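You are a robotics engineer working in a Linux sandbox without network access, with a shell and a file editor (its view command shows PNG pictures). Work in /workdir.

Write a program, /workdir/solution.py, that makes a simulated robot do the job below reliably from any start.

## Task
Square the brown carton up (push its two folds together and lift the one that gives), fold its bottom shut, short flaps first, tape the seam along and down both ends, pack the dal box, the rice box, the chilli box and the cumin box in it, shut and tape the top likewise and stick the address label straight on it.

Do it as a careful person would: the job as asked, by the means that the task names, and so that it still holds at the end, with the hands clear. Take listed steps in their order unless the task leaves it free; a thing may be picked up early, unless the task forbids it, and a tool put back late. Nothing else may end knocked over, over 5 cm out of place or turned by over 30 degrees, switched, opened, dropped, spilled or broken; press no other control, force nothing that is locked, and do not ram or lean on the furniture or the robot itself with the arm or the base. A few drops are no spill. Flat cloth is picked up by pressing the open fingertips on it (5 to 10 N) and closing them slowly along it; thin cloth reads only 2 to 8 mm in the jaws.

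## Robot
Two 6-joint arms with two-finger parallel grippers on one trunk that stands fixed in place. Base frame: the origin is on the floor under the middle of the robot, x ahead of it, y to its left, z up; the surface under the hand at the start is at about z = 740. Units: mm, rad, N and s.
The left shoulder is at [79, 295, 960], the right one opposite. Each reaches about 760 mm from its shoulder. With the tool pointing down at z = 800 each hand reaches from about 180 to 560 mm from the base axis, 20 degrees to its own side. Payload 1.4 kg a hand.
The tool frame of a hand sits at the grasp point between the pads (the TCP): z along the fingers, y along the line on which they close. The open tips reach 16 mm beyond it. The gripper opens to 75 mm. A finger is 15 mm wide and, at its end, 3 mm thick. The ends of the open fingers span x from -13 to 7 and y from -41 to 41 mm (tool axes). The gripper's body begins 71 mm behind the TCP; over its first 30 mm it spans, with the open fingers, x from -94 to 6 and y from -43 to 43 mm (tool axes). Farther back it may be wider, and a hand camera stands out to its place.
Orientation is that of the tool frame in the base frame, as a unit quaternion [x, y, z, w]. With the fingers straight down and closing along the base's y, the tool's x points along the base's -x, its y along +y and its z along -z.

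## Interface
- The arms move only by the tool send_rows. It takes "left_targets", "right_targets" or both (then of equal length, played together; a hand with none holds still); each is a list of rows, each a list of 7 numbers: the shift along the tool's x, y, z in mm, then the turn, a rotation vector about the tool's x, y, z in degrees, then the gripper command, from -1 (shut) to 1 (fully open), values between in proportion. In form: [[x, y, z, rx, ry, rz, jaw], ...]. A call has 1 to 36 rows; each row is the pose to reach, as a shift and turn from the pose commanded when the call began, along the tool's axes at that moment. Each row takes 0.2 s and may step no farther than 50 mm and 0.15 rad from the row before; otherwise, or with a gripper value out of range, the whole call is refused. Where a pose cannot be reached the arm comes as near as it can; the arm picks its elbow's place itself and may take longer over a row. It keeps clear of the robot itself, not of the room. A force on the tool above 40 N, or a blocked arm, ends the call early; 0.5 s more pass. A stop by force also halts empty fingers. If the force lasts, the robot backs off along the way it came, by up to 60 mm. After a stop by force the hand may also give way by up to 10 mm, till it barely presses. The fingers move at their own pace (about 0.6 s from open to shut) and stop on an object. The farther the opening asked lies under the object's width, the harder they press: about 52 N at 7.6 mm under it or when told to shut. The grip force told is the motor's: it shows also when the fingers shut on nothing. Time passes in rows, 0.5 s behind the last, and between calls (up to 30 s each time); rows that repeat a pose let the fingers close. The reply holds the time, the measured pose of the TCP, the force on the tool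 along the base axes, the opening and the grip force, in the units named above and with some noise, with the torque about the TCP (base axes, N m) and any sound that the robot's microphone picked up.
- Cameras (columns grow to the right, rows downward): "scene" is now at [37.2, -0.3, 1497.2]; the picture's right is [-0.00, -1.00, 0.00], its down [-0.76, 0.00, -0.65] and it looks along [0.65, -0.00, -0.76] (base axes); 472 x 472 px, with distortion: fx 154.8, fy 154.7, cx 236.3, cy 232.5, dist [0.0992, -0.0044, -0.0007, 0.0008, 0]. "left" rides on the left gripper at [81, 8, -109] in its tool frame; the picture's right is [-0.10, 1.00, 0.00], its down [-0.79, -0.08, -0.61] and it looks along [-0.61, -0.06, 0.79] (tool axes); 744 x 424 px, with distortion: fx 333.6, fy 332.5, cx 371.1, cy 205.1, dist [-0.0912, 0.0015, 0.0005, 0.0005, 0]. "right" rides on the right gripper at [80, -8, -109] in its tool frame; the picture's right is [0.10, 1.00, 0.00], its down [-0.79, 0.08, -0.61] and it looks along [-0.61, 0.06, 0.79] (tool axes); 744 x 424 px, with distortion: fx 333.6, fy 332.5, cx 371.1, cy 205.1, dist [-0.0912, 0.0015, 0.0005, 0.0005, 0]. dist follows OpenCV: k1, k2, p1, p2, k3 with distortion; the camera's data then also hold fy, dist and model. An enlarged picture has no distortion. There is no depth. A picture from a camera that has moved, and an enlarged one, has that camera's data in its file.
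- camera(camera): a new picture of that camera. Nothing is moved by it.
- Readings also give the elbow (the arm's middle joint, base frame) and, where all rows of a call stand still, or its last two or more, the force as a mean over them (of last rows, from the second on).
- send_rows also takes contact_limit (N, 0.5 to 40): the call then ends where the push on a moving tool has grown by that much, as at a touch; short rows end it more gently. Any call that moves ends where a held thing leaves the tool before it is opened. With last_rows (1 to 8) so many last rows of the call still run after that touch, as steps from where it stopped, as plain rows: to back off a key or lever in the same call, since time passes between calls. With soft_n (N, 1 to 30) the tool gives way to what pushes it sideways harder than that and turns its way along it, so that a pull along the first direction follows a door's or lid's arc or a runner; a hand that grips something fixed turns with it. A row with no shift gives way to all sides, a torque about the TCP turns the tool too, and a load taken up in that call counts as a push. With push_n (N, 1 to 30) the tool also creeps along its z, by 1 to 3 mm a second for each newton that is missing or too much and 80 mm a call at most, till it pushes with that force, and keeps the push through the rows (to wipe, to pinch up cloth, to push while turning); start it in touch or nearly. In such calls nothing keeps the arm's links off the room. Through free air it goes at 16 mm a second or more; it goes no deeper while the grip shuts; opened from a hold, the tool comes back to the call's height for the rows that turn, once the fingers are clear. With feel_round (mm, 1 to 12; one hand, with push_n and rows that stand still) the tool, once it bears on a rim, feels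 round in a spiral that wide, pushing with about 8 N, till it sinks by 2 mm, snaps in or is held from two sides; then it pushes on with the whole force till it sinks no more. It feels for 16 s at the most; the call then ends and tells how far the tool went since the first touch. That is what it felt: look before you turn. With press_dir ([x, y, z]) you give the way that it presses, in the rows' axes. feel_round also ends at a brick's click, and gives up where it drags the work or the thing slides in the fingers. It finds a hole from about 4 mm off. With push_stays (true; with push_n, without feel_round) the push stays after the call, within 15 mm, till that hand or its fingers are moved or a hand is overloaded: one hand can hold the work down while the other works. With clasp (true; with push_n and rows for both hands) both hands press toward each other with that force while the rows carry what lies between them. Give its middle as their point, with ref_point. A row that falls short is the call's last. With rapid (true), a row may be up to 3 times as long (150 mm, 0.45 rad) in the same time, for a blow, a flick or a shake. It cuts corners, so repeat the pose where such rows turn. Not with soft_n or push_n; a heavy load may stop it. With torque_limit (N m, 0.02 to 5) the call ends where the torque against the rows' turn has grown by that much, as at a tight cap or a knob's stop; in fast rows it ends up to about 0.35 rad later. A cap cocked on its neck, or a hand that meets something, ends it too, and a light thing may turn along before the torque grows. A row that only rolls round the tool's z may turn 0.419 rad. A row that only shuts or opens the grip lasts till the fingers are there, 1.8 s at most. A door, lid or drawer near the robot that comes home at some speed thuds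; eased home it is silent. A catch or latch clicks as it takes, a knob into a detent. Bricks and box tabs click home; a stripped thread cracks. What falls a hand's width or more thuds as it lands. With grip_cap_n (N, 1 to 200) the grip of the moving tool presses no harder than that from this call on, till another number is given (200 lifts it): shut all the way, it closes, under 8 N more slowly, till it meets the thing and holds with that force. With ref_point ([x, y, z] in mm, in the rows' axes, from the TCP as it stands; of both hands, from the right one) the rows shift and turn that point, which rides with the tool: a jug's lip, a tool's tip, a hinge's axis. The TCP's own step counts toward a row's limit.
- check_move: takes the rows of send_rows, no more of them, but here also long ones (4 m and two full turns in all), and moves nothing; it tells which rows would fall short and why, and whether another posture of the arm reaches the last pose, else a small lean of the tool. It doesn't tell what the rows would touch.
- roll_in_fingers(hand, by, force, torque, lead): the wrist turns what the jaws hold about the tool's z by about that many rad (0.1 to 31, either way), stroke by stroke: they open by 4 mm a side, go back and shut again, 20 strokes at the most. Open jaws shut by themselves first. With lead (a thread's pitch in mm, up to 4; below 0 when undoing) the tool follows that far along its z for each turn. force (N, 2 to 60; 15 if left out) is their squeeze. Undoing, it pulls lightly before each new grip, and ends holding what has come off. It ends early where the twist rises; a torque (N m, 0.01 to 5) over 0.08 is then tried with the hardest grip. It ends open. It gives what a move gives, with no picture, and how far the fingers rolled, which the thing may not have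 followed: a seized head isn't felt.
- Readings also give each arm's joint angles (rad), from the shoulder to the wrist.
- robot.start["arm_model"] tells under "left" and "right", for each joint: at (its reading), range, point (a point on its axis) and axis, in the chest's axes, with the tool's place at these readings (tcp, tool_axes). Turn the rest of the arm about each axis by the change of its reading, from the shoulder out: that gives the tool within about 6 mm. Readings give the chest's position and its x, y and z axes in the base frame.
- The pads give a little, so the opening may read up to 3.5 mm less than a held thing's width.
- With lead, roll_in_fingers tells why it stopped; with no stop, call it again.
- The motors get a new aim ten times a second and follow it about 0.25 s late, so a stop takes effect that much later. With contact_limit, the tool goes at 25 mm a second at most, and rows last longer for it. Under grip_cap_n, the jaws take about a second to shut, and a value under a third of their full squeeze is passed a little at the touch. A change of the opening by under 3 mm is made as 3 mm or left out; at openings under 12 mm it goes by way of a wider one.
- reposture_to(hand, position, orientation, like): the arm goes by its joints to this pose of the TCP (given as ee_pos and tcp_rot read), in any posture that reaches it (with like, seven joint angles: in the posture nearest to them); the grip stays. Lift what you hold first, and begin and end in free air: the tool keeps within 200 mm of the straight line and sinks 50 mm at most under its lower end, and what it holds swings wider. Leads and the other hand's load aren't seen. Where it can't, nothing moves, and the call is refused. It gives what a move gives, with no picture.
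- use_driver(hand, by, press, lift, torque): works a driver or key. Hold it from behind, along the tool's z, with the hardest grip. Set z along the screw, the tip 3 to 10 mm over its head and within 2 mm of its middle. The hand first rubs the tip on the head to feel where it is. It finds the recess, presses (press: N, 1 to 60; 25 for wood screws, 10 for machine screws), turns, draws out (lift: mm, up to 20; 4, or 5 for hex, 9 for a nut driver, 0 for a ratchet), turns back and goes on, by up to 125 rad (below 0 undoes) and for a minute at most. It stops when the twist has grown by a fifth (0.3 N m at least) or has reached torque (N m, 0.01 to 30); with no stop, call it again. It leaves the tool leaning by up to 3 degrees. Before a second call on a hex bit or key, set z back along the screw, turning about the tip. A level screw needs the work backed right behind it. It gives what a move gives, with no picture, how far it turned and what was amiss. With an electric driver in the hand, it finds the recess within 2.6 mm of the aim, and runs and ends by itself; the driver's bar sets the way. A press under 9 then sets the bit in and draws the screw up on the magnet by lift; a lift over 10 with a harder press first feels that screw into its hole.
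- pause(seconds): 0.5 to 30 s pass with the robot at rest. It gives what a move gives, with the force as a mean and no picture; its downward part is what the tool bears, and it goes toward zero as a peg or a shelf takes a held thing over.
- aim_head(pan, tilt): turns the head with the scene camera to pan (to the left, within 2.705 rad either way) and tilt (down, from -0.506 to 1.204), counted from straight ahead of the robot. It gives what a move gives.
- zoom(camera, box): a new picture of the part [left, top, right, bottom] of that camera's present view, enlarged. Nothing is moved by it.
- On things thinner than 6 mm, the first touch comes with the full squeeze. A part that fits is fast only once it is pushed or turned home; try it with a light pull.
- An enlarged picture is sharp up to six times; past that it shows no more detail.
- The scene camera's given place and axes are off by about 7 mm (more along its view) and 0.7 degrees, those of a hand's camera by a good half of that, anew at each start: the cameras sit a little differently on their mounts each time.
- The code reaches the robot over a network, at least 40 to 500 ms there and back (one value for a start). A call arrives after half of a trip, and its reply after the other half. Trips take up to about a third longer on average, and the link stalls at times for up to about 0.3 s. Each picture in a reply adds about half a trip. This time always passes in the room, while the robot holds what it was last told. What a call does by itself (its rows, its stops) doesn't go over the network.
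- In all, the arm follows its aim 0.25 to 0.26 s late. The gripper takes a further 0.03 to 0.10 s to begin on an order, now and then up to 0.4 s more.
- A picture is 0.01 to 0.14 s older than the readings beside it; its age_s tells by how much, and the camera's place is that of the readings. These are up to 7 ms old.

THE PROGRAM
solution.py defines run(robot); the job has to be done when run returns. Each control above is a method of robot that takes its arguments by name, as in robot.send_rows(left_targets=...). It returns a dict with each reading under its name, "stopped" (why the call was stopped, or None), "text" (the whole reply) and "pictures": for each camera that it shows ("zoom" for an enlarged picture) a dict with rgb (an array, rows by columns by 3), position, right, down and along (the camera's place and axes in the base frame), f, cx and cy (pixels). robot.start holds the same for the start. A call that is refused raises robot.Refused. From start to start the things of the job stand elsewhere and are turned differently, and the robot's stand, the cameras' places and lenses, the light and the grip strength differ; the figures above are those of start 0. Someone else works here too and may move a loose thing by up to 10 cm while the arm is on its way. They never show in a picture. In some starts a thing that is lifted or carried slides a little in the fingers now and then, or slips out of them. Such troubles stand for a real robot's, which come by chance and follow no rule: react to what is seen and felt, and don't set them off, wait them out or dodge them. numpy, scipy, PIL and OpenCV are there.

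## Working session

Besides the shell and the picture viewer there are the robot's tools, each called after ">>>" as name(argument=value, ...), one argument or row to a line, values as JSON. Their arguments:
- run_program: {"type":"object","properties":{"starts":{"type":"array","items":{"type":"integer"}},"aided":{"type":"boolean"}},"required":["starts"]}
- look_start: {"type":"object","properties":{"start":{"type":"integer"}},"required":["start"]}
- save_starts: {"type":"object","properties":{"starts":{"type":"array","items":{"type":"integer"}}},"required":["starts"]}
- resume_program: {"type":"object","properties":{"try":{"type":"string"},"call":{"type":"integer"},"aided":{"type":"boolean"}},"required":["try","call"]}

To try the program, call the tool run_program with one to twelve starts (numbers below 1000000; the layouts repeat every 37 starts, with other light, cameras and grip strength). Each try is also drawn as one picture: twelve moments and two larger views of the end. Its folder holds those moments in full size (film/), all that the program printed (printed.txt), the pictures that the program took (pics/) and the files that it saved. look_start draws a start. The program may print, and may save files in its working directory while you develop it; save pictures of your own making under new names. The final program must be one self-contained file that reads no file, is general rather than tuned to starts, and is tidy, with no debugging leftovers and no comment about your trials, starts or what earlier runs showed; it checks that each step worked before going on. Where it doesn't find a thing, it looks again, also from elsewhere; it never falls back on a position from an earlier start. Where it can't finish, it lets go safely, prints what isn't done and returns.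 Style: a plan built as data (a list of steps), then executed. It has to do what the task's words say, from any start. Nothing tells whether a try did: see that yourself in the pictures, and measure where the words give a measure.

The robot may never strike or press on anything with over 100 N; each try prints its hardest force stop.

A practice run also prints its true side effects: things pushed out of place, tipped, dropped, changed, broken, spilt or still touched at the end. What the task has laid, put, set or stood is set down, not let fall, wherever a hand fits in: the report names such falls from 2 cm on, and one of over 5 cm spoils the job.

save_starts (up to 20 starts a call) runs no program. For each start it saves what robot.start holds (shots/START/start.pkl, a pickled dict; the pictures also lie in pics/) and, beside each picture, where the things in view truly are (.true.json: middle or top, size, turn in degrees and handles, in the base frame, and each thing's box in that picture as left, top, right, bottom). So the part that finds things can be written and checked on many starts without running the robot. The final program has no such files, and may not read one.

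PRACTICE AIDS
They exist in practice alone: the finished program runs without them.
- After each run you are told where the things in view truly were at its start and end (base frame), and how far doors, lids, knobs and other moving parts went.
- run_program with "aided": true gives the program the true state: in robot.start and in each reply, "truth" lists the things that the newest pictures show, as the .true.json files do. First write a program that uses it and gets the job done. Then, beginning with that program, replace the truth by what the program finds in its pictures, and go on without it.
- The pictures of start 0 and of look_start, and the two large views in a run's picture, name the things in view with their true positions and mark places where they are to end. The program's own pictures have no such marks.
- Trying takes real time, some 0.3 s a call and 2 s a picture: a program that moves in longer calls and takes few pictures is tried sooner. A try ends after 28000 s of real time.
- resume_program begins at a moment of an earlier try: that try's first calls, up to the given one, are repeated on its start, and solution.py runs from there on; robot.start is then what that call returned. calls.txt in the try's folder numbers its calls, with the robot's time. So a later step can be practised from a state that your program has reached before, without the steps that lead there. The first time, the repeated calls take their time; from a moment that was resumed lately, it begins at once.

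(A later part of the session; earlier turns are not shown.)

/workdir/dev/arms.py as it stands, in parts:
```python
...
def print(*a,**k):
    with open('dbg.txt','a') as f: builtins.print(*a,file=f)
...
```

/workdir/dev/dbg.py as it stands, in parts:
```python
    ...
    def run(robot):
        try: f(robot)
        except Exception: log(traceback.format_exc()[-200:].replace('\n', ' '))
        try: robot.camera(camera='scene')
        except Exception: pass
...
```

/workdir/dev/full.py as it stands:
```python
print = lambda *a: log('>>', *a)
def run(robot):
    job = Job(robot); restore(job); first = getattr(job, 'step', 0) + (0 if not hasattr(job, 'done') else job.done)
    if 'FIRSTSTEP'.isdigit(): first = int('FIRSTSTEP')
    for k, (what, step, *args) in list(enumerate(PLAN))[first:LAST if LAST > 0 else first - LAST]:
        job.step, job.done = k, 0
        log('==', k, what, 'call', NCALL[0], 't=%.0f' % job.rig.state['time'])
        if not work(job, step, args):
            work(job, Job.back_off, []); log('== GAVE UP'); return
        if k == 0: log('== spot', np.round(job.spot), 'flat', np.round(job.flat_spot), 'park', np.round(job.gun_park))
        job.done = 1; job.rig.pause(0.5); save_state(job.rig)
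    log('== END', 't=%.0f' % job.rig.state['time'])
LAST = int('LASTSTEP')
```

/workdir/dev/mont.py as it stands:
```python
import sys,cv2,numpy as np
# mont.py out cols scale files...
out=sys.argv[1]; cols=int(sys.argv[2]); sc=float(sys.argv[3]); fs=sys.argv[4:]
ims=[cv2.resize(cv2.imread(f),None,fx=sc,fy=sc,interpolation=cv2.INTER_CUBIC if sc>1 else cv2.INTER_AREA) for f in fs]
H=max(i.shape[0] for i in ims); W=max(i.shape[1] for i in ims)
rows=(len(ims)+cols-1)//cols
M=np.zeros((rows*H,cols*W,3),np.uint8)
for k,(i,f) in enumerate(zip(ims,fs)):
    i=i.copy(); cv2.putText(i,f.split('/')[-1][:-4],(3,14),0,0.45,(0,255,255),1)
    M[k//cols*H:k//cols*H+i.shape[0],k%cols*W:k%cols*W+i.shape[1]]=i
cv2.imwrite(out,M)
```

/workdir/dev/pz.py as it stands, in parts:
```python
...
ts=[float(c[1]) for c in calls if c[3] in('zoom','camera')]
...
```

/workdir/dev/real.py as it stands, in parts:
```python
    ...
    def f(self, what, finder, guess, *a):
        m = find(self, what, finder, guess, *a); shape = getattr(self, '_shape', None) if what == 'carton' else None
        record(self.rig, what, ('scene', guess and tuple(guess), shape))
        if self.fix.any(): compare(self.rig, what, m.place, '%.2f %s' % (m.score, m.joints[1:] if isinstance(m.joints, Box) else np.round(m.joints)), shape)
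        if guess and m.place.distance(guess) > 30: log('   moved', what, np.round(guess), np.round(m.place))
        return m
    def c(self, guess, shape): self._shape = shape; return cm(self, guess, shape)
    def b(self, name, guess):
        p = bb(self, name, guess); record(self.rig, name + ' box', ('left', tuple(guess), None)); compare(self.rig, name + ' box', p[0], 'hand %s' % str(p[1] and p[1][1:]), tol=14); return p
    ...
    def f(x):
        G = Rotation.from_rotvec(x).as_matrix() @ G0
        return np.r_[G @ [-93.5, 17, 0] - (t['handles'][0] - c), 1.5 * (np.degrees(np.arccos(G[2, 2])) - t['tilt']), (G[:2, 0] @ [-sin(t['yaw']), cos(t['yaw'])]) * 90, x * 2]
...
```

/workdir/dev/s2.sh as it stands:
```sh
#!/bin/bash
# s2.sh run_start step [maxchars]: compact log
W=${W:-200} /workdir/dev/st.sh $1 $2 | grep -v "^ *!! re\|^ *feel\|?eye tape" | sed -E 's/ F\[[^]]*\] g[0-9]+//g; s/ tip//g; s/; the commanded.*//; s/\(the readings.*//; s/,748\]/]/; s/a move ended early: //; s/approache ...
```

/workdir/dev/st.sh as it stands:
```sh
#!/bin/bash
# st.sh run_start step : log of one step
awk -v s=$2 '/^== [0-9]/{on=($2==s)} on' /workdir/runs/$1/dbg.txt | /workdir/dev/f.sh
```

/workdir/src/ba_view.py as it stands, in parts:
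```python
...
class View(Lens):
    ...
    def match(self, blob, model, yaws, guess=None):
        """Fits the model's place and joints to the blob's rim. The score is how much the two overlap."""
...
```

```bash
cd /workdir; cat src/d_poses.py
```

```text
# ---------------------------------------------------------------- how the hands meet the things

ROLLER = {1: np.array([196.0, 33, -6]), -1: np.array([203.0, -33, -6])}  # in the tool's axes, by the gun's face
ROLLER_RADIUS, ROLLER_SIDE, ROLLER_SAG = 12, 29, 8
GUN_MIDDLE, GUN_WEIGHT = np.array([70.0, 0, -6]), 3.8


def eased(hand, p, R, point=(0, 0, 0), room=0):
    """Goal with the point of the tool at p, tilted outward as far as the wrist needs, also to draw back by room."""
    across = heading(bearing(p - arm_base(hand)) - 90)
    goals = [Goal(p - tilted @ point, tilted) for tilted in (rot(across, a) @ R for a in range(0, 70, 3))]
    return next((g for g in goals if all(solve(hand, g.p - d * g.R[:, 2], g.R)[1] > 3 for d in {0, room})), goals[0])


def handiest(hand, tip, turns, enough):
    """The first of the turns that leaves the joints enough margin with the fingertips at tip, or else the best one."""
    tried = []
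    for R in turns:
        tried.append((solve(hand, tip - R @ FINGERTIP, R)[1], R))
        if tried[-1][0] > enough:
            break
    return max(tried, key=lambda way: way[0])[1]


def margin(goals):
    return min(solve(h, g.p, g.R)[1] for h, g in goals.items())


def on_gun(place, taping, lift=0, held=False, gap=None, lean=0):
    """The right hand on the handle of the lying gun; for taping its camera faces the roller."""
    p, R, _ = eased('right', place.at(0 if taping else -25, 0, 763 + lift), tool(-Z, place.e if taping else -place.e))
    return {'right': loaded('right', p, rot(place.e, lean) @ R, [(held * GUN_WEIGHT * Z, place.at(GUN_MIDDLE[0], 0, p[2]))], gap)}


def rolling(c, face, s, t, z, force=(0, 0, 0)):
    """The gun with its roller at (s, t, z) of the carton: upright, or level if it lay with its plate up (face -1)."""
    R = tool(c.f, heading(c.yaw, 87 if face > 0 else 34) * [-face, -face, 1])
    at = c.at(s, t, z)
    p = at - R @ ROLLER[face]
    return {'right': loaded('right', p, R, [(GUN_WEIGHT * Z, p + R @ GUN_MIDDLE), (np.array(force), at)])}


def holding(c, z, down, back=0, s=55, t=0, away=0):
    """The left fingers flat on both long flaps."""
    R = tool(heading(c.yaw + 189, 20))
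    tip = c.at(s, t, z + 2)
    return {'left': loaded('left', tip - R @ [7, 0, 16], R, [(away * c.f - down * Z - back * c.e, tip)], 70)}


def squeezing(c, line, z, force=0, out=0, twist=0, drag=0):
    """Both fingertips on opposite walls, on the line through the middle with that bearing. Twist and drag are further forces."""
    along = np.abs(c.local(c.at() + heading(line)))
    radius = 1 / max(along / [END, HALF]) + out
    goals = {}
    for h, s in SIDE.items():
        tip = c.at(0, 0, z) + s * radius * heading(line)
        arm = bearing(tip - arm_base(h))
        aim = arm - s * np.clip(s * wrap(arm - line - 90 - 90 * s), np.interp(tip[0], [300, 380], [10, -50]), 50)
        goals[h] = touch(h, tip, tool(heading(aim, np.interp(z, [810, 890], [43, 30]))), s * (twist * heading(line + 90) - force * heading(line)) + drag, 0)
    return goals


def clasping(c, z, roll, force=0, out=0, weight=0.5, loose=False, skew=0):
    """The carton on a spit: the shut left fingers as a pivot, the open right ones to drive it.

    The wrists need a slant. A loose carton would shear with a slant across the open fingers, so for it that turns downward."""
    def turned(s, slant):
        aside = slant * rot(c.e, np.interp(roll, [25, 115], [38, 96])) @ c.f if loose else slant * c.f - 0.08 * Z
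        axis = unit(aside - s * c.e)
        return tool(axis, rot(c.e, max(roll, 45 * s)) @ c.f) if loose else rot(axis, -s * roll) @ tool(axis, c.f)

    goals = {}
    for h, s in SIDE.items():
        tip = c.moved(turn=skew).at(s * (END + out), 0, z)
        R = handiest(h, tip, (turned(s, slant) for slant in np.r_[0.1:0.6:0.01, 0.09:-0.05:-0.01]), 7)
        goals[h] = touch(h, tip, R, -s * force * c.e + weight * Z * (force > 0), 0 if s > 0 else 64 if loose else 50)
    return goals


def shoving(c, z, force=0, off=0):
    """The left fingertips on the near wall."""
    return {'left': touch('left', c.at(0, -HALF - 4 - off, z), tool(heading(c.yaw - 105, 52), c.e), force * c.f, 0)}


def on_short_flaps(c, z, angle, off=0, force=0, hands=HANDS, t=0):
    """A fingertip on the outside of each short flap, which is folded by that angle."""
    goals = {}
    for h in hands:
        s = SIDE[h]
        up, outside = cos(angle) * Z - s * sin(angle) * c.e, sin(angle) * Z + s * cos(angle) * c.e
        R = tool(heading(c.yaw + 90 + 107 * s, np.interp(angle, [0, 60, 90, 150], [12, 15, 25, 65])))
        goals[h] = touch(h, c.at(118 * s, t, z) + 60 * up + (6 + off) * outside, R, -force * outside, 0)
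    return goals


def spreading(c, z, angle, s=22, force=0):
    """A fingertip on the inside of each long flap, which leans out by that angle."""
    goals = {}
    for h, side in SIDE.items():
        tip = c.at(s * side, -side * (77 + 68 * sin(angle)), z + 68 * cos(angle))
        goals[h] = touch(h, tip, tool(heading(c.yaw - 90 - 50 * side, 56)), -side * force * c.f, 0)
    return goals


def crease(angle):
    """How far from its fold a long flap is pushed at that angle, and how hard."""
    return np.interp(angle, [0, 40, 90], [64, 68, 61]), np.interp(angle, [0, 12, 65, 95], [0, 7.5, 7.5, 12])


def backing(angle):
    """The force that keeps the carton in place meanwhile."""
    return np.interp(angle, [0, 12, 40, 85], [0, 7.5, 7.5, 0])


def on_near_flap(c, z, angle, lever, force=0, off=0):
    """The left fingertips on the outside of the near long flap."""
    up, outside = cos(angle) * Z + sin(angle) * c.f, sin(angle) * Z - cos(angle) * c.f
    R = tool(heading(c.yaw + 225, np.interp(angle, [0, 90], [15, 45])))
    return {'left': touch('left', c.at(-28, -83, z) + lever * up + (8 + off) * outside, R, -force * outside, 0)}


def on_far_flap(c, z, angle, lever, force=0, off=0):
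    """The flat of the right fingers behind the far long flap, slanting toward it as far as the wrist allows."""
    up, outside = cos(angle) * Z - sin(angle) * c.f, sin(angle) * Z + cos(angle) * c.f
    tip = c.at(-12, 83, z) + lever * up + (11 + off) * outside
    turns = (tool(c.e - slant * outside + 0.15 * sin(angle) * c.f - 0.05 * Z, -outside) for slant in np.arange(0.22, -0.4, -0.02))
    return {'right': touch('right', tip, handiest('right', tip, turns, 4 + force / 2), -force * outside, 0)}


BRIDGE_TIP = 74, 22


def bridging(c, z, lift=0, force=0, back=0, brace=0):
    """The back edge of the right fingers, level, across both short flaps, with the wrist clear of the far long flap."""
    axis = heading(c.yaw - 4 - back / 20, 52 - lift / 10 - back / 13)
    R = rot(axis, -16) @ tool(axis, Z)
    p = c.moved(-back).at(*BRIDGE_TIP, z + lift + back / 10) - R @ [-6, 0, 16]
    return {'right': loaded('right', p, R, [(-force * Z - brace * c.f, c.at(20, 25, z))], 0)}


def prising(c, angle, floor, force=0, out=0):
    """A fingertip on each fold of the flat carton, the right one raised with its wall by that angle."""
    give = np.interp(angle, [15, 100], [0, 10])
    tips = {'left': c.at(121 - give + out, 0, floor['left'] + np.interp(angle, [40, 80], [0, 8])),
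            'right': c.at(-120 - give - 170 * cos(angle) - out, 0, floor['right'] + 170 * sin(angle))}
    push = force * unit(tips['left'] - tips['right'])
    down = np.interp(angle, [30, 50], [3, 0]) * (force > 0)
    return {'left': touch('left', tips['left'], leaning(c, -np.interp(angle, [15, 80], [40, 50])), -push * [1, 1, 0] - down * Z, 0),
            'right': touch('right', tips['right'], leaning(c, np.interp(angle, [2, 60], [35, 50])), push, 0)}


def leaning(c, angle):
    return tool(sin(angle) * c.e + cos(angle) * heading(c.yaw - 90, 75), -c.f)


def overbending(c, angle, radius=168, force=0):
    """The right fingertip on the raised fold, past the upright."""
    tip = c.at(-130 - radius * cos(angle), 0, TABLE + 4 + radius * sin(angle))
    return {'right': touch('right', tip, leaning(c, np.interp(angle, [101, 135], [50, 25])), -force * Z, 0)}


SQUEEZE = {'dal': 27, 'rice': 27, 'chilli': 14, 'cumin': 14}
Grip = namedtuple('Grip', 'turn shift lean')
SLOTS = {'dal': (62, 39, -20, 15), 'rice': (62, -39, -20, 15), 'chilli': (-73, 40, 26, -22), 'cumin': (-73, -40, 26, -22)}


CARRYING_GRIPS = [Grip(turn, 0, lean) for lean in (0, 12, 24, -14) for turn in (0, 180)]


def packing_grips(name):
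    return [Grip(turn, *SLOTS[name][2:]) for turn in (0, 180)]


def gripping(place, grip):
    along = heading(place.yaw + grip.turn)
    return tool(sin(grip.lean) * along - cos(grip.lean) * Z, along)


def on_box(place, box, grip, lift=0, gap=None, back=0, cant=0):
    """The left fingers across a box, shifted and leaning along it, drawn back along themselves and canted with the box."""
    R, half = gripping(place, grip), box.height / 2
    middle = R.T @ (-grip.shift * heading(place.yaw + grip.turn) - (half - 13) * Z)
    p, R, _ = eased('left', place.at(z=TABLE + half + lift), rot(place.e, cant) @ R, middle, 45 * (lift < 20))
    return {'left': Goal(p - back * R[:, 2], R, gap)}


def over_slot(c, box, lift, across=1, along=1):
    """The left hand with a box over its place in the carton, or that part of the way there from the carton's middle.

    It leans away from the long flap."""
    s, t, shift, lean = SLOTS[box.name]
    return on_box(c.moved(s * along, t * across), box, Grip(0, shift, lean), lift + 10, cant=-9 * np.sign(t))


def peering(p):
    """The left hand's camera at p, with what lies under it in view beyond the fingers."""
    arm = bearing(p - arm_base('left'))
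    R = tool(heading(arm, 60) + 0.35 * heading(arm + 90), heading(arm + 90) - 0.2 * heading(arm))
    return {'left': eased('left', p, R, (81, 8, -109))._replace(gap=75)}


def facing_end(c, z, back=0):
    """The right hand's camera at that height, with the carton's right end in view between the open fingers."""
    R = tool(heading(c.yaw - 10, 48 - back / 9))
    return {'right': Goal(c.at(-END, 0, z + back / 2) - (215 + back) * heading(c.yaw - 10) - R @ (80, -8, -109), R, 75)}


def awkward(place, box, grip):
    """By how many degrees the left hand has to depart from that grip on the box, or more where it is cramped or can't reach."""
    goals = on_box(place, box, grip)
    slant = np.degrees(np.arccos(0.9999 * goals['left'].R[:, 2] @ gripping(place, grip)[:, 2]))
    wrist = (goals['left'].p - goals['left'].R @ WRIST_TO_TCP)[:2]
    cramp = max(0, 205 - np.hypot(*wrist - arm_base('left')[:2])) + max(0, 275 - np.hypot(*wrist))
    return slant + cramp + abs(grip.lean) / 10 + 5 * sum(max(0, 3 - margin(on_box(place, box, grip, lift))) for lift in (0, 130))


def on_label(place, s, z, gap=None, dip=20, force=0):
    """The right fingers above and below the label's end, their tips at s along it."""
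    return {'right': touch('right', place.at(s, 0, z), tool(heading(place.yaw, dip), -place.f), -force * Z, gap)}


def nudging(hand, tip):
    """Shut fingers that point steeply down."""
    return {hand: eased(hand, tip, tool(-Z, arm_base(hand) - tip), FINGERTIP)._replace(gap=0)}


def pressing(hand, tip, force=0):
    """A shut fingertip from above."""
    R = eased(hand, tip, tool(heading(bearing(tip - arm_base(hand)), 55)), FINGERTIP).R
    return {hand: touch(hand, tip, R, -force * Z, 0)}
```

```bash
cd /workdir; grep -n -A12 "^== 18" runs/115_start63/dbg.txt | cut -c1-420 | head -16; grep -n -B8 "^== 18" runs/115_start63/dbg.txt | cut -c1-220; sed -n 418,428p runs/115_start63/calls.txt | cut -c1-300; ls runs/115_start63
```

```text
123:== 18 fold the long flaps of the top call 422 t=982
124-  ## 989 left hand out of reach, approached as far as the arm can: row 1 (row 1: the arm would meet the robot's body; short by 32.0 mm and 0.0 rad)
125-near 10 t=991 l tip[282 233 984] e[-57 141  62] F[1 2 1] g0 | r tip[412 119 819] e[ 63  56 101] F[ 2 -4 19] g0 i:([397,46,748],92,None) ltf:100 rtf:106.8
126-near 60 t=997 l tip[300 249 919] e[-59 143  65] F[-1  0 -1] g0 | r tip[411 119 819] e[ 66  56 101] F[ 2 -4 19] g0 i:([397,46,748],92,None) ltf:99.8 rtf:106.8
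127-drawn t=1025 l tip[296 225 964] e[-58 141  64] F[0 1 0] g0 | r tip[433 -97 948] e[ 2  1 -3] F[1 0 0] g0 i:([397,46,748],92,None) ltf:-6.1 rtf:64
128-long t=1042 l tip[253 264 857] e[-57 144  67] F[ 1  0 -1] g0 | r tip[488  98 889] e[-1 -1  1] F[1 0 1] g0 i:([367,63,748],94,None) ltf:10.3 rtf:63.9
129->> Trouble: the near long flap did not fold
130-  !! reach left 4 14 [268. 113. 935.] [ 40. -44. 181. -38.  86.   0.] -5.6 ['work:1899', 'back_off:1068', 'move:217']
131-  ## 1060 left hand out of reach, approached as far as the arm can: row 4 (row 4: the arm would meet the robot's body; short by 11.0 mm and 0.0 rad)
132-  !! resync left [ 8. 12. -5.]
133-  ## 1083 the left forearm leant on something, up to 13 N stopped in row 3 (left
134-STOP pic 452 goal {'l': [355, 189, 821], 'r': [367, -60, 817]} t=1083 l tip[357 206 815] e[0 0 0] F[0 0 0] g0 | r tip[379 -80 816] e[0 0 0] F[0 1 0] g50 i:([367,63,748],95,None) ltf:6 rtf:63.9
135->> Trouble: a move ended early: stopped in row 3 (left hand): the arm was blocked; the commanded pose is now the measured one
115-half t=909 l tip[364  -8 826] e[0 0 0] F[ 0 -1 -1] g44 i:([398,46,748],92,None)
116-in t=911 l tip[354  -7 784] e[-1  1  1] F[0 0 1] g44 i:([398,46,748],92,None)
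117-== 17 fold the short flaps of the top call 410 t=923
118-span 170 t=939 l tip[376 132 898] e[11  4 11] F[1 4 4] g0 | r tip[378 -38 895] e[ 9 -4 10] F[ 2 -3  2] g0 i:([397,46,748],92,None) ltf:34.5 rtf:34
119-short t=955 l tip[374 108 835] e[ 11 -10  17] F[-1 -1  3] g0 | r tip[379 -13 834] e[14 13 21] F[0 0 3] g0 i:([397,46,748],92,None) ltf:99.1 rtf:106.1
120-between t=967 l tip[374 108 834] e[ 11 -10  17] F[ 0 -1  2] g0 | r tip[414  57 860] e[ 2  4 10] F[0 1 2] g0 i:([397,46,748],92,None) ltf:73.8 rtf:106.5
121-slid t=970 l tip[374 108 834] e[ 11 -10  17] F[0 0 4] g0 | r tip[412 116 856] e[ 4 -2  5] F[-1 -1  1] g0 i:([397,46,748],92,None) ltf:79.6 rtf:106.5
122-bridge t=977 l tip[373 108 834] e[ 11 -10  17] F[0 0 4] g0 | r tip[414 120 820] e[ 49  55 100] F[-1 -3 19] g0 i:([397,46,748],92,None) ltf:99.8 rtf:106.9
123:== 18 fold the long flaps of the top call 422 t=982
418 966.8 s send_rows
419 969.6 s send_rows
420 977.1 s send_rows
421 980.5 s send_rows
422 981.6 s pause
423 981.7 s zoom
424 988.0 s send_rows
425 988.8 s send_rows
426 991.0 s send_rows
427 991.1 s zoom
428 997.4 s send_rows
calls.txt
dbg.txt
err.txt
film
film.png
looks.pkl
pics
printed.txt
rooms.pkl
solution.py
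state2.pkl
```

```bash
cd /workdir; sed -n 95,164p src/a_geom.py; grep -n "out of reach" dev/dbg.py dev/real.py dev/full.py | head
```

```text
def arm_base(hand):
    return np.array([60.0, 300 * SIDE[hand], 960])


def chain(hand, q):
    """TCP, tool axes and the (point, axis) of each joint."""
    s, base = SIDE[hand], arm_base(hand)
    plane = rot(Z, -s * q[0])
    along = lambda a: plane @ [sin(a), 0, cos(a)]
    pitch = q[1] + q[2] + q[3]
    shoulder = base + plane @ [20, 0, 0]
    elbow = shoulder + UPPER * along(q[1])
    fore = elbow + FORE * along(q[1] + q[2] - KINK)
    wrist = fore + LINK * along(pitch)
    link = plane @ rot(Y, pitch)
    R = link @ rot(X, -s * (q[4] - 90)) @ rot(Z, -s * q[5])
    joints = [(base, -s * Z), (shoulder, plane[:, 1]), (elbow, plane[:, 1]), (fore, plane[:, 1]),
              (wrist, -s * link[:, 0]), (wrist, -s * R[:, 2])]
    return wrist + R @ WRIST_TO_TCP, R, joints


def solve(hand, p, R):
    """Joint angles for a pose, and the margin to the nearest limit (below 0: out of reach)."""
    s = SIDE[hand]
    wrist = p - R @ WRIST_TO_TCP - arm_base(hand)
    M = rot(Z, bearing(wrist)).T @ R
    pitch = wrap(np.degrees(np.arctan2(M[0, 2], M[2, 2])) - 135) + 135
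    bend = -np.degrees(np.arcsin(np.clip(M[1, 2], -1, 1)))
    roll = bearing(((rot(Y, pitch) @ rot(X, bend)).T @ M)[:, 0])
    r, z = np.hypot(*wrist[:2]) - 20 - LINK * sin(pitch), wrist[2] - LINK * cos(pitch)
    span = np.hypot(r, z)
    elbow = np.degrees(np.arccos(np.clip((span ** 2 - UPPER ** 2 - FORE ** 2) / (2 * UPPER * FORE), -1, 1)))
    lift = np.degrees(np.arctan2(r, z) - np.arctan2(FORE * sin(elbow), UPPER + FORE * cos(elbow)))
    q = np.array([-s * bearing(wrist), lift, elbow + KINK, pitch - lift - elbow - KINK, 90 - s * bend, -s * roll])
    return q, min((q - LOW).min(), (HIGH - q).min(), (UPPER + FORE - span) / 2)


Goal = namedtuple('Goal', 'p R gap', defaults=[None])


def loaded(hand, p, R, loads, gap=None):
    """The command that keeps the soft arm at (p, R) while it exerts the (force, point) loads."""
    q, margin = solve(hand, p, R)
    p0, R0, joints = chain(hand, q)
    torque = np.array([sum(np.cross(at - point, force) @ axis for force, at in loads) for point, axis in joints])
    p1, R1, _ = chain(hand, np.clip(q + np.degrees(torque / STIFFNESS), LOW + 1.5, HIGH - 1.5))
    return Goal(p1, R1, gap)


def touch(hand, tip, R, force=(0, 0, 0), gap=None):
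    """Goal that puts the fingertips at tip, pushing with that force."""
    return loaded(hand, tip - R @ FINGERTIP, R, [(np.asarray(force, float), tip)], gap)


class Trouble(Exception):
    """A step did not work."""


class Slipped(Trouble):
    """What a hand carried has left its fingers."""


# ---------------------------------------------------------------- the things

END, HALF, HEIGHT, FLAP = 122, 87, 105, 86  # the carton: half its length, half its width, its walls, its flaps
FACE = {'bottom': TABLE + HEIGHT + FLAP - 2, 'top': TABLE + HEIGHT}  # height of the side that is being shut
BOXES = {'dal': (100, 50, 66), 'rice': (100, 50, 66), 'chilli': (85, 45, 60), 'cumin': (85, 45, 60)}
Box = namedtuple('Box', 'name length width height')
```

```bash
cd /workdir; grep -h "robot's body" runs/1[01]*/dbg.txt | sed -E 's/.*(left|right) hand out of reach, approached as far as the arm can/\1/' | cut -c1-150 | sort | uniq -c | sort -rn | head -20; grep -c "robot's body" runs/11[2-5]*/dbg.txt | grep -v ":0"; grep -n "resync\|##" dev/dbg.py dev/real.py dev/full.py | cut -c1-220; sed -n 1,94p src/a_geom.py | grep -v '^$' | sed -n 8,80p
```

```text
      6 left: row 2 (row 2: the arm would meet the robot's body; short by 8.0 mm and 0.035 rad)
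      4 left: row 2 (row 2: the arm would meet the robot's body; short by 7.0 mm and 0.035 rad)
      4 left: row 2 (row 2: the arm would meet the robot's body; short by 6.0 mm and 0.035 rad)
      2 right: row 7 (row 7: the arm would meet the robot's body; short by 3.0 mm and 0.122 rad)
      2 right: row 5 (row 5: the arm would meet the robot's body; short by 4.0 mm and 0.017 rad)
      2 left: row 2 (row 2: the arm would meet the robot's body; short by 8.0 mm and 0.052 rad)
      2 left: row 2 (row 2: the arm would meet the robot's body; short by 5.0 mm and 0.035 rad)
      2 left: row 2 (row 2: the arm would meet the robot's body; short by 13.0 mm and 0.07 rad)
      2 left: row 2 (row 2: the arm would meet the robot's body; short by 11.0 mm and 0.035 rad)
      1 right: row 5 (row 5: the arm would meet the robot's body; short by 7.0 mm and 0.035 rad)
      1 right: row 5 (row 5: the arm would meet the robot's body; short by 7.0 mm and 0.017 rad)
      1 right: row 16 (row 16: the arm would meet the robot's body; short by 4.0 mm and 0.017 rad)
      1 left: row 5 (row 5: the arm would meet the robot's body; short by 8.0 mm and 0.0 rad)
      1 left: row 5 (row 5: the arm would meet the robot's body; short by 20.0 mm and 0.0 rad)
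      1 left: row 5 (row 5: the arm would meet the robot's body; short by 11.0 mm and 0.0 rad)
      1 left: row 4 (row 4: the arm would meet the robot's body; short by 32.0 mm and 0.0 rad)
      1 left: row 4 (row 4: the arm would meet the robot's body; short by 11.0 mm and 0.0 rad)
      1 left: row 3 (row 3: the arm would meet the robot's body; short by 8.0 mm and 0.0 rad)
      1 left: row 2 (row 2: the arm would meet the robot's body; short by 9.0 mm and 0.052 rad)
      1 left: row 2 (row 2: the arm would meet the robot's body; short by 9.0 mm and 0.035 rad)
runs/114_start64/dbg.txt:2
runs/114_start94/dbg.txt:16
runs/115_start63/dbg.txt:3
runs/115_start66/dbg.txt:1
runs/115_start94/dbg.txt:16
dev/dbg.py:32:    if name == 'reposture_to': log('  !! resync', a['hand'], (self.pose(a['hand'])[0] - REST[a['hand']].p).round())
dev/dbg.py:35:    if name in ('send_rows', 'pause') and (extra or r['stopped']): log('  ##', round(r['time']), ' '.join(extra)[:330 if 'reach' in r['text'] else 70])
from scipy.optimize import least_squares
from scipy.spatial.transform import Rotation
# ---------------------------------------------------------------- geometry (mm, N; angles in degrees)
X, Y, Z = np.eye(3)
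TABLE = 740.0
SIDE = {'left': 1, 'right': -1}
HANDS = tuple(SIDE)
def unit(v):
    return np.asarray(v, float) / np.linalg.norm(v)
def sin(a):
    return np.sin(np.radians(a))
def cos(a):
    return np.cos(np.radians(a))
def wrap(a, period=360):
    return (a + period / 2) % period - period / 2
def rot(axis, a):
    return Rotation.from_rotvec(unit(axis) * a, degrees=True).as_matrix()
def heading(a, dip=0):
    """Unit vector that points to the compass angle a and dips under the horizontal."""
    return np.array([cos(a) * cos(dip), sin(a) * cos(dip), -sin(dip)])
def bearing(v):
    return np.degrees(np.arctan2(v[1], v[0]))
def tool(z, x=-Z):
    """Tool axes with the fingers along z and the camera's side as near to x as can be."""
    z = unit(z)
    y = unit(np.cross(z, x))
    return np.column_stack([np.cross(y, z), y, z])
class Place(namedtuple('Place', 'x y yaw')):
    """A thing's place on the table; e runs along it, f across it."""
    @property
    def e(self):
        return heading(self.yaw)
    @property
    def f(self):
        return heading(self.yaw - 90)
    def at(self, s=0, t=0, z=0):
        return np.array([self.x, self.y, z]) + s * self.e + t * self.f
    def points(self, local):
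        return self.at() + np.asarray(local, float) @ [self.e, self.f, Z]
    def moved(self, s=0, t=0, turn=0):
        return Place(*self.at(s, t)[:2], self.yaw + turn)
    def toward(self, other, part):
        return Place(*(np.array(self) + part * (np.array(other) - np.array(self))))
    def distance(self, other):
        return np.hypot(self.x - other.x, self.y - other.y)
    def local(self, points):
        d = np.asarray(points, float)[..., :2] - self[:2]
        return np.stack([d @ self.e[:2], d @ self.f[:2]], -1)
# ---------------------------------------------------------------- the arms' model
LOW = np.degrees([-2.583, -1.535, 0.035, -1.535, 0.035, -2.059])
HIGH = np.degrees([3.019, 2.059, 3.054, 1.535, 3.106, 2.059])
UPPER, FORE, KINK, LINK = 264.0, 252.25, 13.76, 73.9
WRIST_TO_TCP = np.array([44.0, 0, 166.5])
FINGERTIP = np.array([-3.0, 0, 16])
STIFFNESS = np.array([80, 80, 80, 10, 10, 10]) * 1000.0  # N mm per rad
```

```bash
cd /workdir; sed -n 20,45p dev/dbg.py | cut -c1-260; grep -B2 -A2 "robot's body" runs/114_start64/dbg.txt runs/115_start66/dbg.txt | cut -c1-250; dev/s2.sh 115_start94 15 1500; dev/s2.sh 115_start112 15 1500
```

```text
        p, R = rig.pose(h)
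        if np.linalg.norm(p - REST[h].p) < 30: continue
        o.append('%s tip%s e%s F%s g%.0f' % (h[0], rig.tip(h).round().astype(int), (p - rig.aim[h].p).round().astype(int), np.round(rig.state[h + '_contact_force']).astype(int), rig.gap(h)))
    log('%s t=%.0f' % (tag, rig.state['time']), ' | '.join(o), cstate(rig))
_send, _call = Rig.send, Rig.call
def send(self, rows, options):
    for h in rows[0]:
        ms = [solve(h, *r[h][:2]) for r in rows]; k = int(np.argmin([m[1] for m in ms]))
        if ms[k][1] < 0.3: log('  !! reach', h, k, len(rows), rows[k][h].p.round(), ms[k][0].round(), round(ms[k][1], 1), [f.name + ':%d' % f.lineno for f in traceback.extract_stack()[-5:-2]])
    try: _send(self, rows, options)
    finally: save_state(self)
def call(self, name, **a):
    if name == 'reposture_to': log('  !! resync', a['hand'], (self.pose(a['hand'])[0] - REST[a['hand']].p).round())
    r = _call(self, name, **a); NCALL[0] += 1
    extra = [l for l in r['text'].split('\n') if l and not l.startswith(('time','left_','right_','chest','head pan','left joints','right joints','stops so far'))]
    if name in ('send_rows', 'pause') and (extra or r['stopped']): log('  ##', round(r['time']), ' '.join(extra)[:330 if 'reach' in r['text'] else 70])
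    return r
Rig.send, Rig.call = send, call
JOB = [None]; NCALL = [0]
def key(s): return np.r_[s['left_ee_pos'], s['right_ee_pos']]
def save_state(rig):
    d = {k: v for k, v in vars(JOB[0]).items() if k not in ('rig', 'eyes', 'loads')}; E = JOB[0].eyes
    if JOB[0].spot is not None and not os.path.exists('rooms.pkl'): pickle.dump((E.edges.free, E.fixed.free, E.wide), open('rooms.pkl', 'wb'))
    e = {k: v for k, v in vars(E).items() if k not in ('rig', 'edges', 'fixed', 'wide') and not k.startswith('_')}
    with open('state2.pkl', 'ab') as f: pickle.dump((rig.state['time'], key(rig.state), pack(rig.aim), pack(d), pack(e)), f)
def pack(v):
runs/114_start64/dbg.txt-bare [-110  110] t=1271 l tip[433  84 872] e[ 0  0 -1] F[0 0 4] g70 i:([428,43,748],92,None) ftf:75.7 btf:67.8
runs/114_start64/dbg.txt-   moved tape gun [ 342. -519.   33.] [ 291. -170.  319.]
runs/114_start64/dbg.txt:  ## 1289 right hand out of reach, approached as far as the arm can: row 7 (row 7: the arm would meet the robot's body; short by 3.0 mm and 0.122 rad)
runs/114_start64/dbg.txt-  !! resync right [56. 68. 69.]
runs/114_start64/dbg.txt:  ## 1311 right hand out of reach, approached as far as the arm can: row 7 (row 7: the arm would meet the robot's body; short by 3.0 mm and 0.122 rad)
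runs/114_start64/dbg.txt-  !! resync right [56. 72. 72.]
runs/114_start64/dbg.txt-   moved tape gun [ 301. -156.  326.] [ 257. -255.  -38.]
--
runs/115_start66/dbg.txt-  !! reach right 30 36 [ 231. -269.  738.] [ -7.  46. 187. -86.  85.  63.] -11.6 ['along_wall:1761', 'roll:1010', 'move:217']
runs/115_start66/dbg.txt-  !! reach right 0 20 [ 199. -265.  712.] [ -7.  64. 186. -95.  85.  63.] -10.7 ['along_wall:1761', 'roll:1010', 'move:217']
runs/115_start66/dbg.txt:  ## 1598 right hand out of reach, approached as far as the arm can: row 16 (row 16: the arm would meet the robot's body; short by 4.0 mm and 0.017 rad)
runs/115_start66/dbg.txt-  !! reach right 23 36 [ 231. -269.  738.] [ -7.  46. 187. -86.  85.  63.] -11.6 ['along_wall:1761', 'roll:1010', 'move:217']
runs/115_start66/dbg.txt-  !! reach right 0 20 [ 301. -278.  794.] [ -7.  19. 184. -73.  85.  63.] -8.8 ['along_wall:1761', 'roll:1010', 'move:217']
== 15 pack the chilli box call 370 t=884; ?eye carton open 0.89 [1 1 -2 -7 -1] [447 23 87] err [-8 1 0]; ?eye chilli box None hand (85, 45, 60) [210 149 102] err [-6 -13 5]; ## 900 left hand out of reach, : row 2 (row 2: the arm would meet the robot's body; short by 11 mm and 0.035 rad); ?eye chilli box None hand (85, 45, 60) [209 148 104] err [-7 -14 7]; ## 928 left hand out of reach, : row 2 (row 2: the arm would meet the robot's body; short by 13 mm and 0.07 rad); ?eye chilli box None hand (85, 45, 60) [209 161 103] err [6 -12 6]; ## 956 left hand out of reach, : row 2 (row 2: the arm would meet the robot's body; short by 9 mm and 0.052 rad); ?eye chilli box None hand (85, 45, 60) [209 149 102] err [-6 -14 5]; ## 984 left hand out of reach, : row 2 (row 2: the arm would meet the robot's body; short by 11 mm and 0.035 rad); ?eye chilli box None hand (85, 45, 60) [209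 162 103] err [7 -13 6]; ## 1012 left hand out of reach, : row 2 (row 2: the arm would meet the robot's body; short by 8 mm and 0.052 rad);>> Trouble: could not take the chilli box; ?eye carton open 0.89 [1 1 -2 -6 -1] [447 23 87] err [-8 1 0]; ?eye chilli box None hand (85, 45, 60) [212 150 102] err [-6 -11 5]; ## 1046 left hand out of reach, : row 2 (row 2: the arm would meet the robot's body; short by 9 mm and 0.035 rad); ?eye chilli box None hand (85, 45, 60) [209 150 104] err [-5 -13 7]; ## 1073 left hand out of reach, : row 1 (row 1: the arm would meet the robot's body; short by 4 mm and 0.017 rad); ?eye c

== 15 pack the chilli box call 437 t=1077; ?eye chilli box None hand (85, 45, 60) [754 249 -43] err [40 -9 -1]; ?eye chilli box None hand (85, 45, 60) [755 259 -54] err [34 -18 -12]; ?eye chilli box None hand (85, 45, 60) [761 252 -55] err [43 -16 -13]; ?eye chilli box None hand (85, 45, 60) [758 258 -55] err [38 -19 -13]; ?eye chilli box None hand (85, 45, 60) [760 252 -56] err [43 -16 -14];>> Trouble: could not take the chilli box; ?eye chilli box None hand (85, 45, 60) [739 287 44] err [3 -27 86]; ?eye chilli box None hand (85, 45, 60) [759 253 126] err [-41 15 -12]; ?eye chilli box None hand (85, 45, 60) [750 260 -52] err [30 -15 -10]; moved chilli box [520 340 90] [531 312 106];half t=1240 l[477 -13 825] e[0 1 0] i:([443,40],88);in t=1242 l[488 -15 790] e[1 0 7] i:([443,40],88);
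```

```bash
cd /workdir; cat src/c_eyes.py
```

```text
# ---------------------------------------------------------------- finding the things

ANY_YAW = (0, 45, 90, 135)


def carton_in(view, shape, guess, doubt=0):
    """The best fit, less the doubt for each mm from the guess."""
    blobs, yaw = view.blobs(view.mask('brown'), 10, 10)[:2], guess.yaw if guess else 85
    fits = (view.match(blob, model, (yaw, yaw + 30, yaw - 30), guess) for blob in blobs for model in CARTON[shape])
    found = best(m._replace(score=m.score - doubt * m.place.distance(guess)) if doubt and m.score else m for m in fits)
    return found if shape == 'lying' else turned_to(found, yaw)


def camera_seat(views, c):
    """The correction with which the flat carton fits all the views, and how much of its rim then fits in the worst of them."""
    near = [block(c, (-325, 155), (-170, 170), (TABLE,))]
    rims = [(view.picture, view.outline(blob)) for view in views for blob in view.blobs(view.mask('brown') & view.draw(near), 10, 10)[:1]]
    misses = lambda x: [Lens(picture, x[:6]).outside(rim, lying(Place(*x[6:9]), 2)) + x[9] for picture, rim in rims]
    cost = lambda x, tolerance: np.r_[robust(np.concatenate(misses(x)), tolerance) / 3, x[:6] / [0.4, 0.4, 0.4, 4, 4, 6], x[9] / 2]
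    if len(rims) < len(views) or min(len(rim) for picture, rim in rims) < 20:
        return None, 0
    x = np.r_[np.zeros(6), c, 0]
    for tolerance in (10, 4, 1.5):
        x = least_squares(cost, x, args=(tolerance,)).x
    return x[:6], min(np.mean(np.abs(miss) < 2.5) for miss in misses(x))


def box_in(view, name, spread, fallen):
    """The box as it stands. One that has fallen may also lie on its side or stand on its end."""
    length, width, height = BOXES[name]
    sizes = [(length, width, height)] + [(length, height, width), (height, width, length)] * fallen
    for blob, size in product(view.blobs(view.mask(BOX_COLOURS[name]), 14), sizes):
        m = view.match(hull(blob), cuboid(size, TABLE + size[2], spread), ANY_YAW)
        yield m._replace(score=m.score - 0.03 * (size != sizes[0]), joints=Box(name, *size))


def handles_in(view, model):
    return [view.match(blob, model, ANY_YAW) for blob in view.blobs(view.mask('red'), 4)]


def guns_in(view):
    """Handles with a roll of tape ahead. The joint of each is how far the gun is turned about its handle."""
    for blob in view.blobs(view.mask('red'), 4):
        m = best(view.match(blob, handle(HANDLE_TOP, 1, length), ANY_YAW) for length in ((115, 15), (65, 10)))
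        for end in (m.place.moved(turn=turn).moved(-m.joints[1] / 2) for turn in (0, 180) if m.score > 0.45):
            if share(view, 'orange', end, (140, 260), (-80, 80), 780).mean() < 0.07:
                continue
            if share(view, 'red', end, (182, 212), (-42, -12), 797).mean() > 0.6:
                yield m._replace(place=end.moved(HANDLE_GRIP[1]), joints=0)
                continue
            whole = view.draw([block(end, (-20, 320), (-90, 90), (TABLE, 840))]) & (view.mask('orange') | view.mask('red'))
            wholes = ndimage.binary_closing(whole, iterations=2), sum(view.blobs(whole, 16), whole)
            fit = best(view.match(blob, model, [end.yaw], end.moved(95))._replace(joints=roll) for blob in wholes for roll, model in GUN)
            yield fit._replace(place=fit.place.moved(HANDLE_GRIP[-1] - HANDLE_GRIP[1])) if fit.joints == 180 else fit


def labels_in(view, top):
    return [view.match(hull(blob), cuboid((114, 76, 1), top, 1), ANY_YAW) for blob in view.blobs(view.mask('white'), 7)]


def turned_to(match, yaw):
    """The match, turned by half a turn if that brings it nearer to the yaw."""
    return match._replace(place=match.place._replace(yaw=yaw + wrap(match.place.yaw - yaw, 180))) if match.score else match


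def share(view, colour, place, s, t, z):
    """For each s along the place, how much of the stretch t across it has that colour."""
    points = place.points(np.stack(np.meshgrid(np.arange(*s, 2), np.arange(*t, 2), [z], indexing='ij'), -1)[:, :, 0])
    return view.sample(view.mask(colour), points).mean(1)


class Eyes:
    def __init__(self, rig):
        self.rig = rig
        self.fix, self.grey, self.wide, self.edges, self.fixed = np.zeros(6), None, None, None, None
        self.gun_face, self.gun_edge, self.gun_rise = 1, 0, 0
        self.fallen = set()

    def view(self, hand):
        return View(self.rig.call('camera', camera=hand)['pictures'][hand])

    def turn_head(self, pan=0, tilt=0.95):
        self.rig.call('aim_head', pan=pan, tilt=tilt)
        self.wide = self.rig.call('camera', camera='scene')['pictures']['scene']

    def zoom(self, point, half):
        """An enlarged view of the scene camera, that many mm to each side of the point."""
        lens = Lens(self.wide, self.fix)
        ray = (lens.project(point) - lens.centre) / lens.f
        size = np.array(self.wide['rgb'].shape[1::-1])
        middle = np.clip(lens.centre + lens.f * ray * (1 + self.wide['dist'][0] * (ray @ ray)), 10, size - 10)
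        reach = half * lens.f * (1 + 0.8 * (ray @ ray)) / np.linalg.norm(point - lens.position)
        box = [int(edge) for edge in (*np.maximum(middle - reach, 0), *np.minimum(middle + reach, size))]
        return View(self.rig.call('zoom', camera='scene', box=box)['pictures']['zoom'], self.fix, self.grey)

    def searches(self, z, hand):
        """Sets of views of the whole table: straight ahead, with the head turned, and from a hand above it."""
        over_table = lambda: [self.zoom(np.array([500, y, z]), 340) for y in (-430, 0, 430)]
        yield over_table()
        for pan in (0.7, -0.7):
            self.turn_head(pan)
            views = over_table()
            self.turn_head()
            yield views
        views = []
        for x, y in ((330, 520), (420, 300), (420, 80)) if hand else ():
            self.rig.swing({hand: eased(hand, np.array([x, y * SIDE[hand], 1090]), tool(-Z, -X))}, hold=2)
            views.append(self.view(hand))
        if hand:
            self.rig.rest(hand)
        yield views

    def find(self, what, finder, guess, middle, half, least, hand=None, beyond=25):
        """Looks where the thing was, and then everywhere. A thing found elsewhere gets a closer look."""
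        on_table = lambda view: best(m for m in finder(view) if m.score > least and not self.edges.lack(m.place, POINT, -beyond))
        closer = lambda place: on_table(self.zoom(place.at(*middle), half))
        found = closer(guess) if guess else NO_MATCH
        if found.score and found.place.distance(guess) < 60:
            return found
        if not found.score:
            found = next(filter(lambda m: m.score, (best(map(on_table, views)) for views in self.searches(middle[2], hand))), None)
        if found is None:
            raise Trouble('cannot find the ' + what)
        return next(m for m in (closer(found.place), found) if m.score)

    def map_table(self):
        view = View(self.wide, self.fix)
        top, fixed, grey = table_map(view)
        self.edges, self.fixed, self.grey = Room(~top), Room(fixed), view.grey + grey

    def calibrate(self):
        """Finds how the scene camera sits on the head: the flat carton has to lie in one place however the head is turned."""
        self.turn_head()
        self.map_table()
        for attempt in range(3):
            c, views = self.carton(None, 'lying').place, []
            for pan, tilt in ((1.1, 1.2), (0, 0.55), (-1.1, 1.2), (0, 0.95)):
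                self.turn_head(pan, tilt)
                views.append(self.zoom(c.at(-85, 0, TABLE), 290))
            fix, agreement = camera_seat(views, c)
            log('   agreement', round(agreement, 2))
            if agreement > 0.3:
                self.fix = fix
                return self.map_table()
        raise Trouble('the views of the carton do not agree')

    def carton(self, guess, shape):
        middle, half = ((-65, 0, 780), 320) if shape == 'lying' else ((0, 0, 860), 260)
        return self.find('carton', lambda view: [carton_in(view, shape, guess)], guess, middle, half, 0.8)

    def follow(self, guess, shape):
        """The place of the carton while the hands are at it. They hide much of it, but it can't have gone far."""
        found = carton_in(self.zoom(guess.at(z=860), 260), shape, guess, 0.001)
        return found.place if found.score > 0.68 else guess

    def box(self, name, guess):
        """The place of the box, and its size as it lies."""
        found = self.find(name + ' box', lambda view: box_in(view, name, 1, name in self.fallen), guess, (0, 0, 775), 170, 0.7, 'left')
        return found.place, found.joints

    def box_below(self, name, guess):
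        """The same as the left hand sees it from just above, or no place."""
        matches = box_in(self.view('left'), name, 4, name in self.fallen)
        found = best(m for m in matches if m.score > 0.55 and m.place.distance(guess) < 130)
        return turned_to(found, guess.yaw).place, found.joints

    def packed(self, name, c):
        """Looks into the carton with the left hand."""
        length, width, height = BOXES[name]
        self.rig.swing(peering(c.at(*SLOTS[name][:2], 1085)), hold=2)
        seen = share(self.view('left'), BOX_COLOURS[name], c, (-END, END), (-HALF, HALF), TABLE + height + 8).mean()
        return seen * 4 * END * HALF > length * width / 10

    def gun(self, guess):
        """The place at which the handle is gripped, headed toward the roll."""
        found = self.find('tape gun', guns_in, guess, (40, 0, 775), 280, 0.57, 'right', 200)
        self.gun_face, self.gun_edge, self.gun_rise = 1 if found.joints == 0 else -1, round(sin(found.joints)), 0
        return found.place

    def gun_below(self, guess, spread):
        """The gun as the right hand sees it from above, or None. Its handle may rest on something."""
        model = handle(HANDLE_TOP + self.gun_rise, spread, HANDLE_LENGTH[self.gun_face])
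        found = best(m for m in handles_in(self.view('right'), model) if m.score > 0.7 and m.place.distance(guess) < 160)
        if found.score:
            rise = found.joints[0] - HANDLE_TOP
            self.gun_rise = rise * (rise > 20)
            return turned_to(found, guess.yaw).place.moved(HANDLE_GRIP[self.gun_face] - found.joints[1] / 2)

    def label(self, guess):
        found = self.find('label', lambda view: labels_in(view, LABEL_TOP), guess, (0, 0, LABEL_TOP), 150, 0.8, 'right')
        return turned_to(found, bearing(found.place.at() - arm_base('right'))).place

    def bare_seam(self, c, side):
        """The positions along the seam that no tape covers."""
        cover = share(self.zoom(c.at(z=FACE[side]), 170), 'orange', c, (-110, 111), (-45, 46), FACE[side])
        return np.arange(-110, 111, 2)[cover < 0.33]

    def taped_end(self, c, side):
        """How far the tape reaches down the right end without a break, as the right hand sees it."""
        z = FACE[side] - 10
        self.rig.swing(facing_end(c, z, 70), facing_end(c, z), hold=2)
        view = self.view('right')
        record(self.rig, 'end', (tuple(c), side))
        self.rig.move(facing_end(c, z, 70))
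        self.rig.rest('right')
        wall = c.points(np.array([[(-END, t, z + dz) for t in range(-60, 61, 2)] for dz in range(40, -130, -2)]))
        taped = view.sample(view.mask('orange'), wall).sum(1) > 12
        log('   end', 2 * max((len(list(rows)) for covered, rows in groupby(taped) if covered), default=0))
        return 2 * max((len(list(rows)) for covered, rows in groupby(taped) if covered), default=0)

    def held_label(self, place):
        """Where the label will come to lie, to judge by its free edge, which rests on the carton. None if there is none."""
        view = self.zoom(place.at(z=FACE['top']), 150)
        record(self.rig, 'held label', tuple(place))
        grid = np.stack(np.meshgrid(np.arange(-20, 115), np.arange(-75, 76), [FACE['top'] + 1], indexing='ij'), -1)[:, :, 0]
        white = cv2.morphologyEx(np.uint8(view.sample(view.mask('white'), place.points(grid)) > 0.5), cv2.MORPH_OPEN, np.ones((2, 2)))
        points = grid[white > 0][:, :2]
        if len(points) > 800:
            near, far = (points[np.argmax(points @ [1, way])] for way in (-0.5, 0.5))
            edge = np.array([points[points[:, 1] == t].max(0) for t in np.arange(near[1] + 5, far[1] - 4) if t in points[:, 1]])
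            if len(edge) > 40:
                return place.moved(*(near + far) / 2, np.degrees(np.arctan(np.polyfit(edge[:, 1], edge[:, 0], 1)[0]))).moved(-57)

    def stuck_label(self, c):
        view = self.zoom(c.at(z=FACE['top']), 190)
        return turned_to(best(m for m in labels_in(view, FACE['top'] + 2) if m.score > 0.7 and m.place.distance(c) < 80), c.yaw).place
```

```bash
cd /workdir; cat dev/pz.py | head -30; grep -A14 "^== 5" runs/115_start85/dbg.txt | cut -c1-260; python3 dev/pz.py 115_start94 899 927 955
```

```text
# pz.py RUN_startN t1 t2 .. : zoom/hand pictures nearest those times -> v/a.png
import sys,glob,subprocess,re
d='runs/'+sys.argv[1]
calls=[l.split() for l in open(d+'/calls.txt') if re.match(r'\d+ ',l)]
ts=[float(c[1]) for c in calls if c[3] in('zoom','camera')]
fs=sorted(glob.glob(d+'/pics/*.png'),key=lambda f:int(f.split('/')[-1].split('_')[0]))
fs=fs[len(fs)-len(ts):]
out=[fs[min(range(len(ts)),key=lambda i:abs(ts[i]-float(t)))] for t in sys.argv[2:]]
print(len(ts),len(fs),out)
subprocess.run(['python3','dev/mont.py','v/a.png',str(len(out)),'0.75',*out])
== 5 fold the short flaps of the bottom call 137 t=294
   ?eye carton stand 0.95 [1. 1. 3. 0. 7.] [425.   2.  78.] err [10. -2. -0.]
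shear 7 t=294  i:([425,-8,921],-102,None)
span 176 t=307 l tip[446  89 981] e[12 10 13] F[0 5 3] g0 | r tip[407 -83 978] e[ 9 -6 13] F[-2 -5  3] g0 i:([429,1,921],-101,None) lbf:33.9 rbf:35.1
short t=326 l tip[445  80 885] e[  0 -33  18] F[-2 -5  4] g0 | r tip[407 -83 879] e[15 28 15] F[1 6 4] g0 i:([429,1,921],-101,None) lbf:151.8 rbf:150.6
== 6 fold the long flaps of the bottom call 145 t=338
long t=366 l tip[378 -26 943] e[ 28 -45  79] F[-4  3 20] g0 | r tip[528 -34 973] e[11 -3  1] F[ 3 -1  1] g0 i:([438,-9,921],-103,None) lbf:92.6 bbf:5.8 ftf:-2.6 btf:3.4
far t=390 l tip[339 -42 907] e[-3  2 -6] F[0 0 0] g0 | r tip[498 -77 966] e[ 78   2 106] F[ 5 -2 13] g0 i:([453,-25,932],-116,None) lbf:92.4 fbf:52 bbf:68.2 ftf:11.1
   ?eye carton bottom follow [476. -30.  64.] err [ 7. 23. -0.]
  !! reach left 21 23 [ 553.   42. 1024.] [  13.   64.   14.   87.   21. -102.] -0.0 ['press_flaps:1671', 'swing:243', 'move:217']
  ## 403 stopped in row 23 (left hand): the arm was blocked (hand on something 
STOP pic 161 goal {'l': [541, 24, 1015]} t=403 l tip[ 567    0 1025] e[0 0 0] F[-16   3  -4] g70 | r tip[488 -74 951] e[0 0 0] F[0 1 1] g0 i:([434,-14,921],-116,None) fbf:51.8 bbf:66.9
>> Trouble: a move ended early: stopped in row 23 (left hand): the arm was blocked (hand on something outside); the commanded pose is now the measured one
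  ## 405 stopped in row 4 (left hand): the force on the tool passed its limit a
STOP pic 163 goal {'r': [462, -117, 984]} t=405 l tip[552   2 985] e[0 0 0] F[7 0 1] g70 | r tip[ 464 -101  969] e[0 0 0] F[3 0 0] g0 i:([428,-12,921],-114,None) lw:87.7 fbf:51.8 bbf:46
147 147 ['runs/115_start94/pics/425_left.png', 'runs/115_start94/pics/436_left.png', 'runs/115_start94/pics/446_left.png']
```

```bash
cd /workdir; python3 dev/pz.py 115_start112 1095 1100 >/dev/null; python3 - <<'E'
import subprocess,re,glob
def near(run,ts):
    d='runs/'+run
    calls=[l.split() for l in open(d+'/calls.txt') if re.match(r'\d+ ',l)]
    T=[float(c[1]) for c in calls if c[3] in('zoom','camera')]
    fs=sorted(glob.glob(d+'/pics/*.png'),key=lambda f:int(f.split('/')[-1].split('_')[0])); fs=fs[len(fs)-len(T):]
    return [(fs[i],T[i]) for i in range(len(T)) if ts[0]<T[i]<ts[1]]
a=near('115_start94',(884,902)); b=near('115_start112',(1077,1100)); c=near('115_start85',(366,404))
print(a,b,c)
subprocess.run(['python3','dev/mont.py','v/a.png','4','0.7',*[f for f,t in a[-2:]+b[-3:]+c]])
E
```

```text
[('runs/115_start94/pics/421_zoom.png', 884.4), ('runs/115_start94/pics/422_zoom.png', 885.4), ('runs/115_start94/pics/423_zoom.png', 890.3), ('runs/115_start94/pics/425_left.png', 898.2)] [('runs/115_start112/pics/491_zoom.png', 1077.6), ('runs/115_start112/pics/492_zoom.png', 1078.6), ('runs/115_start112/pics/493_zoom.png', 1083.7), ('runs/115_start112/pics/496_left.png', 1090.3), ('runs/115_start112/pics/499_zoom.png', 1097.2)] [('runs/115_start85/pics/188_zoom.png', 369.4), ('runs/115_start85/pics/189_zoom.png', 374.0), ('runs/115_start85/pics/195_zoom.png', 392.4), ('runs/115_start85/pics/197_zoom.png', 403.4)]
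```

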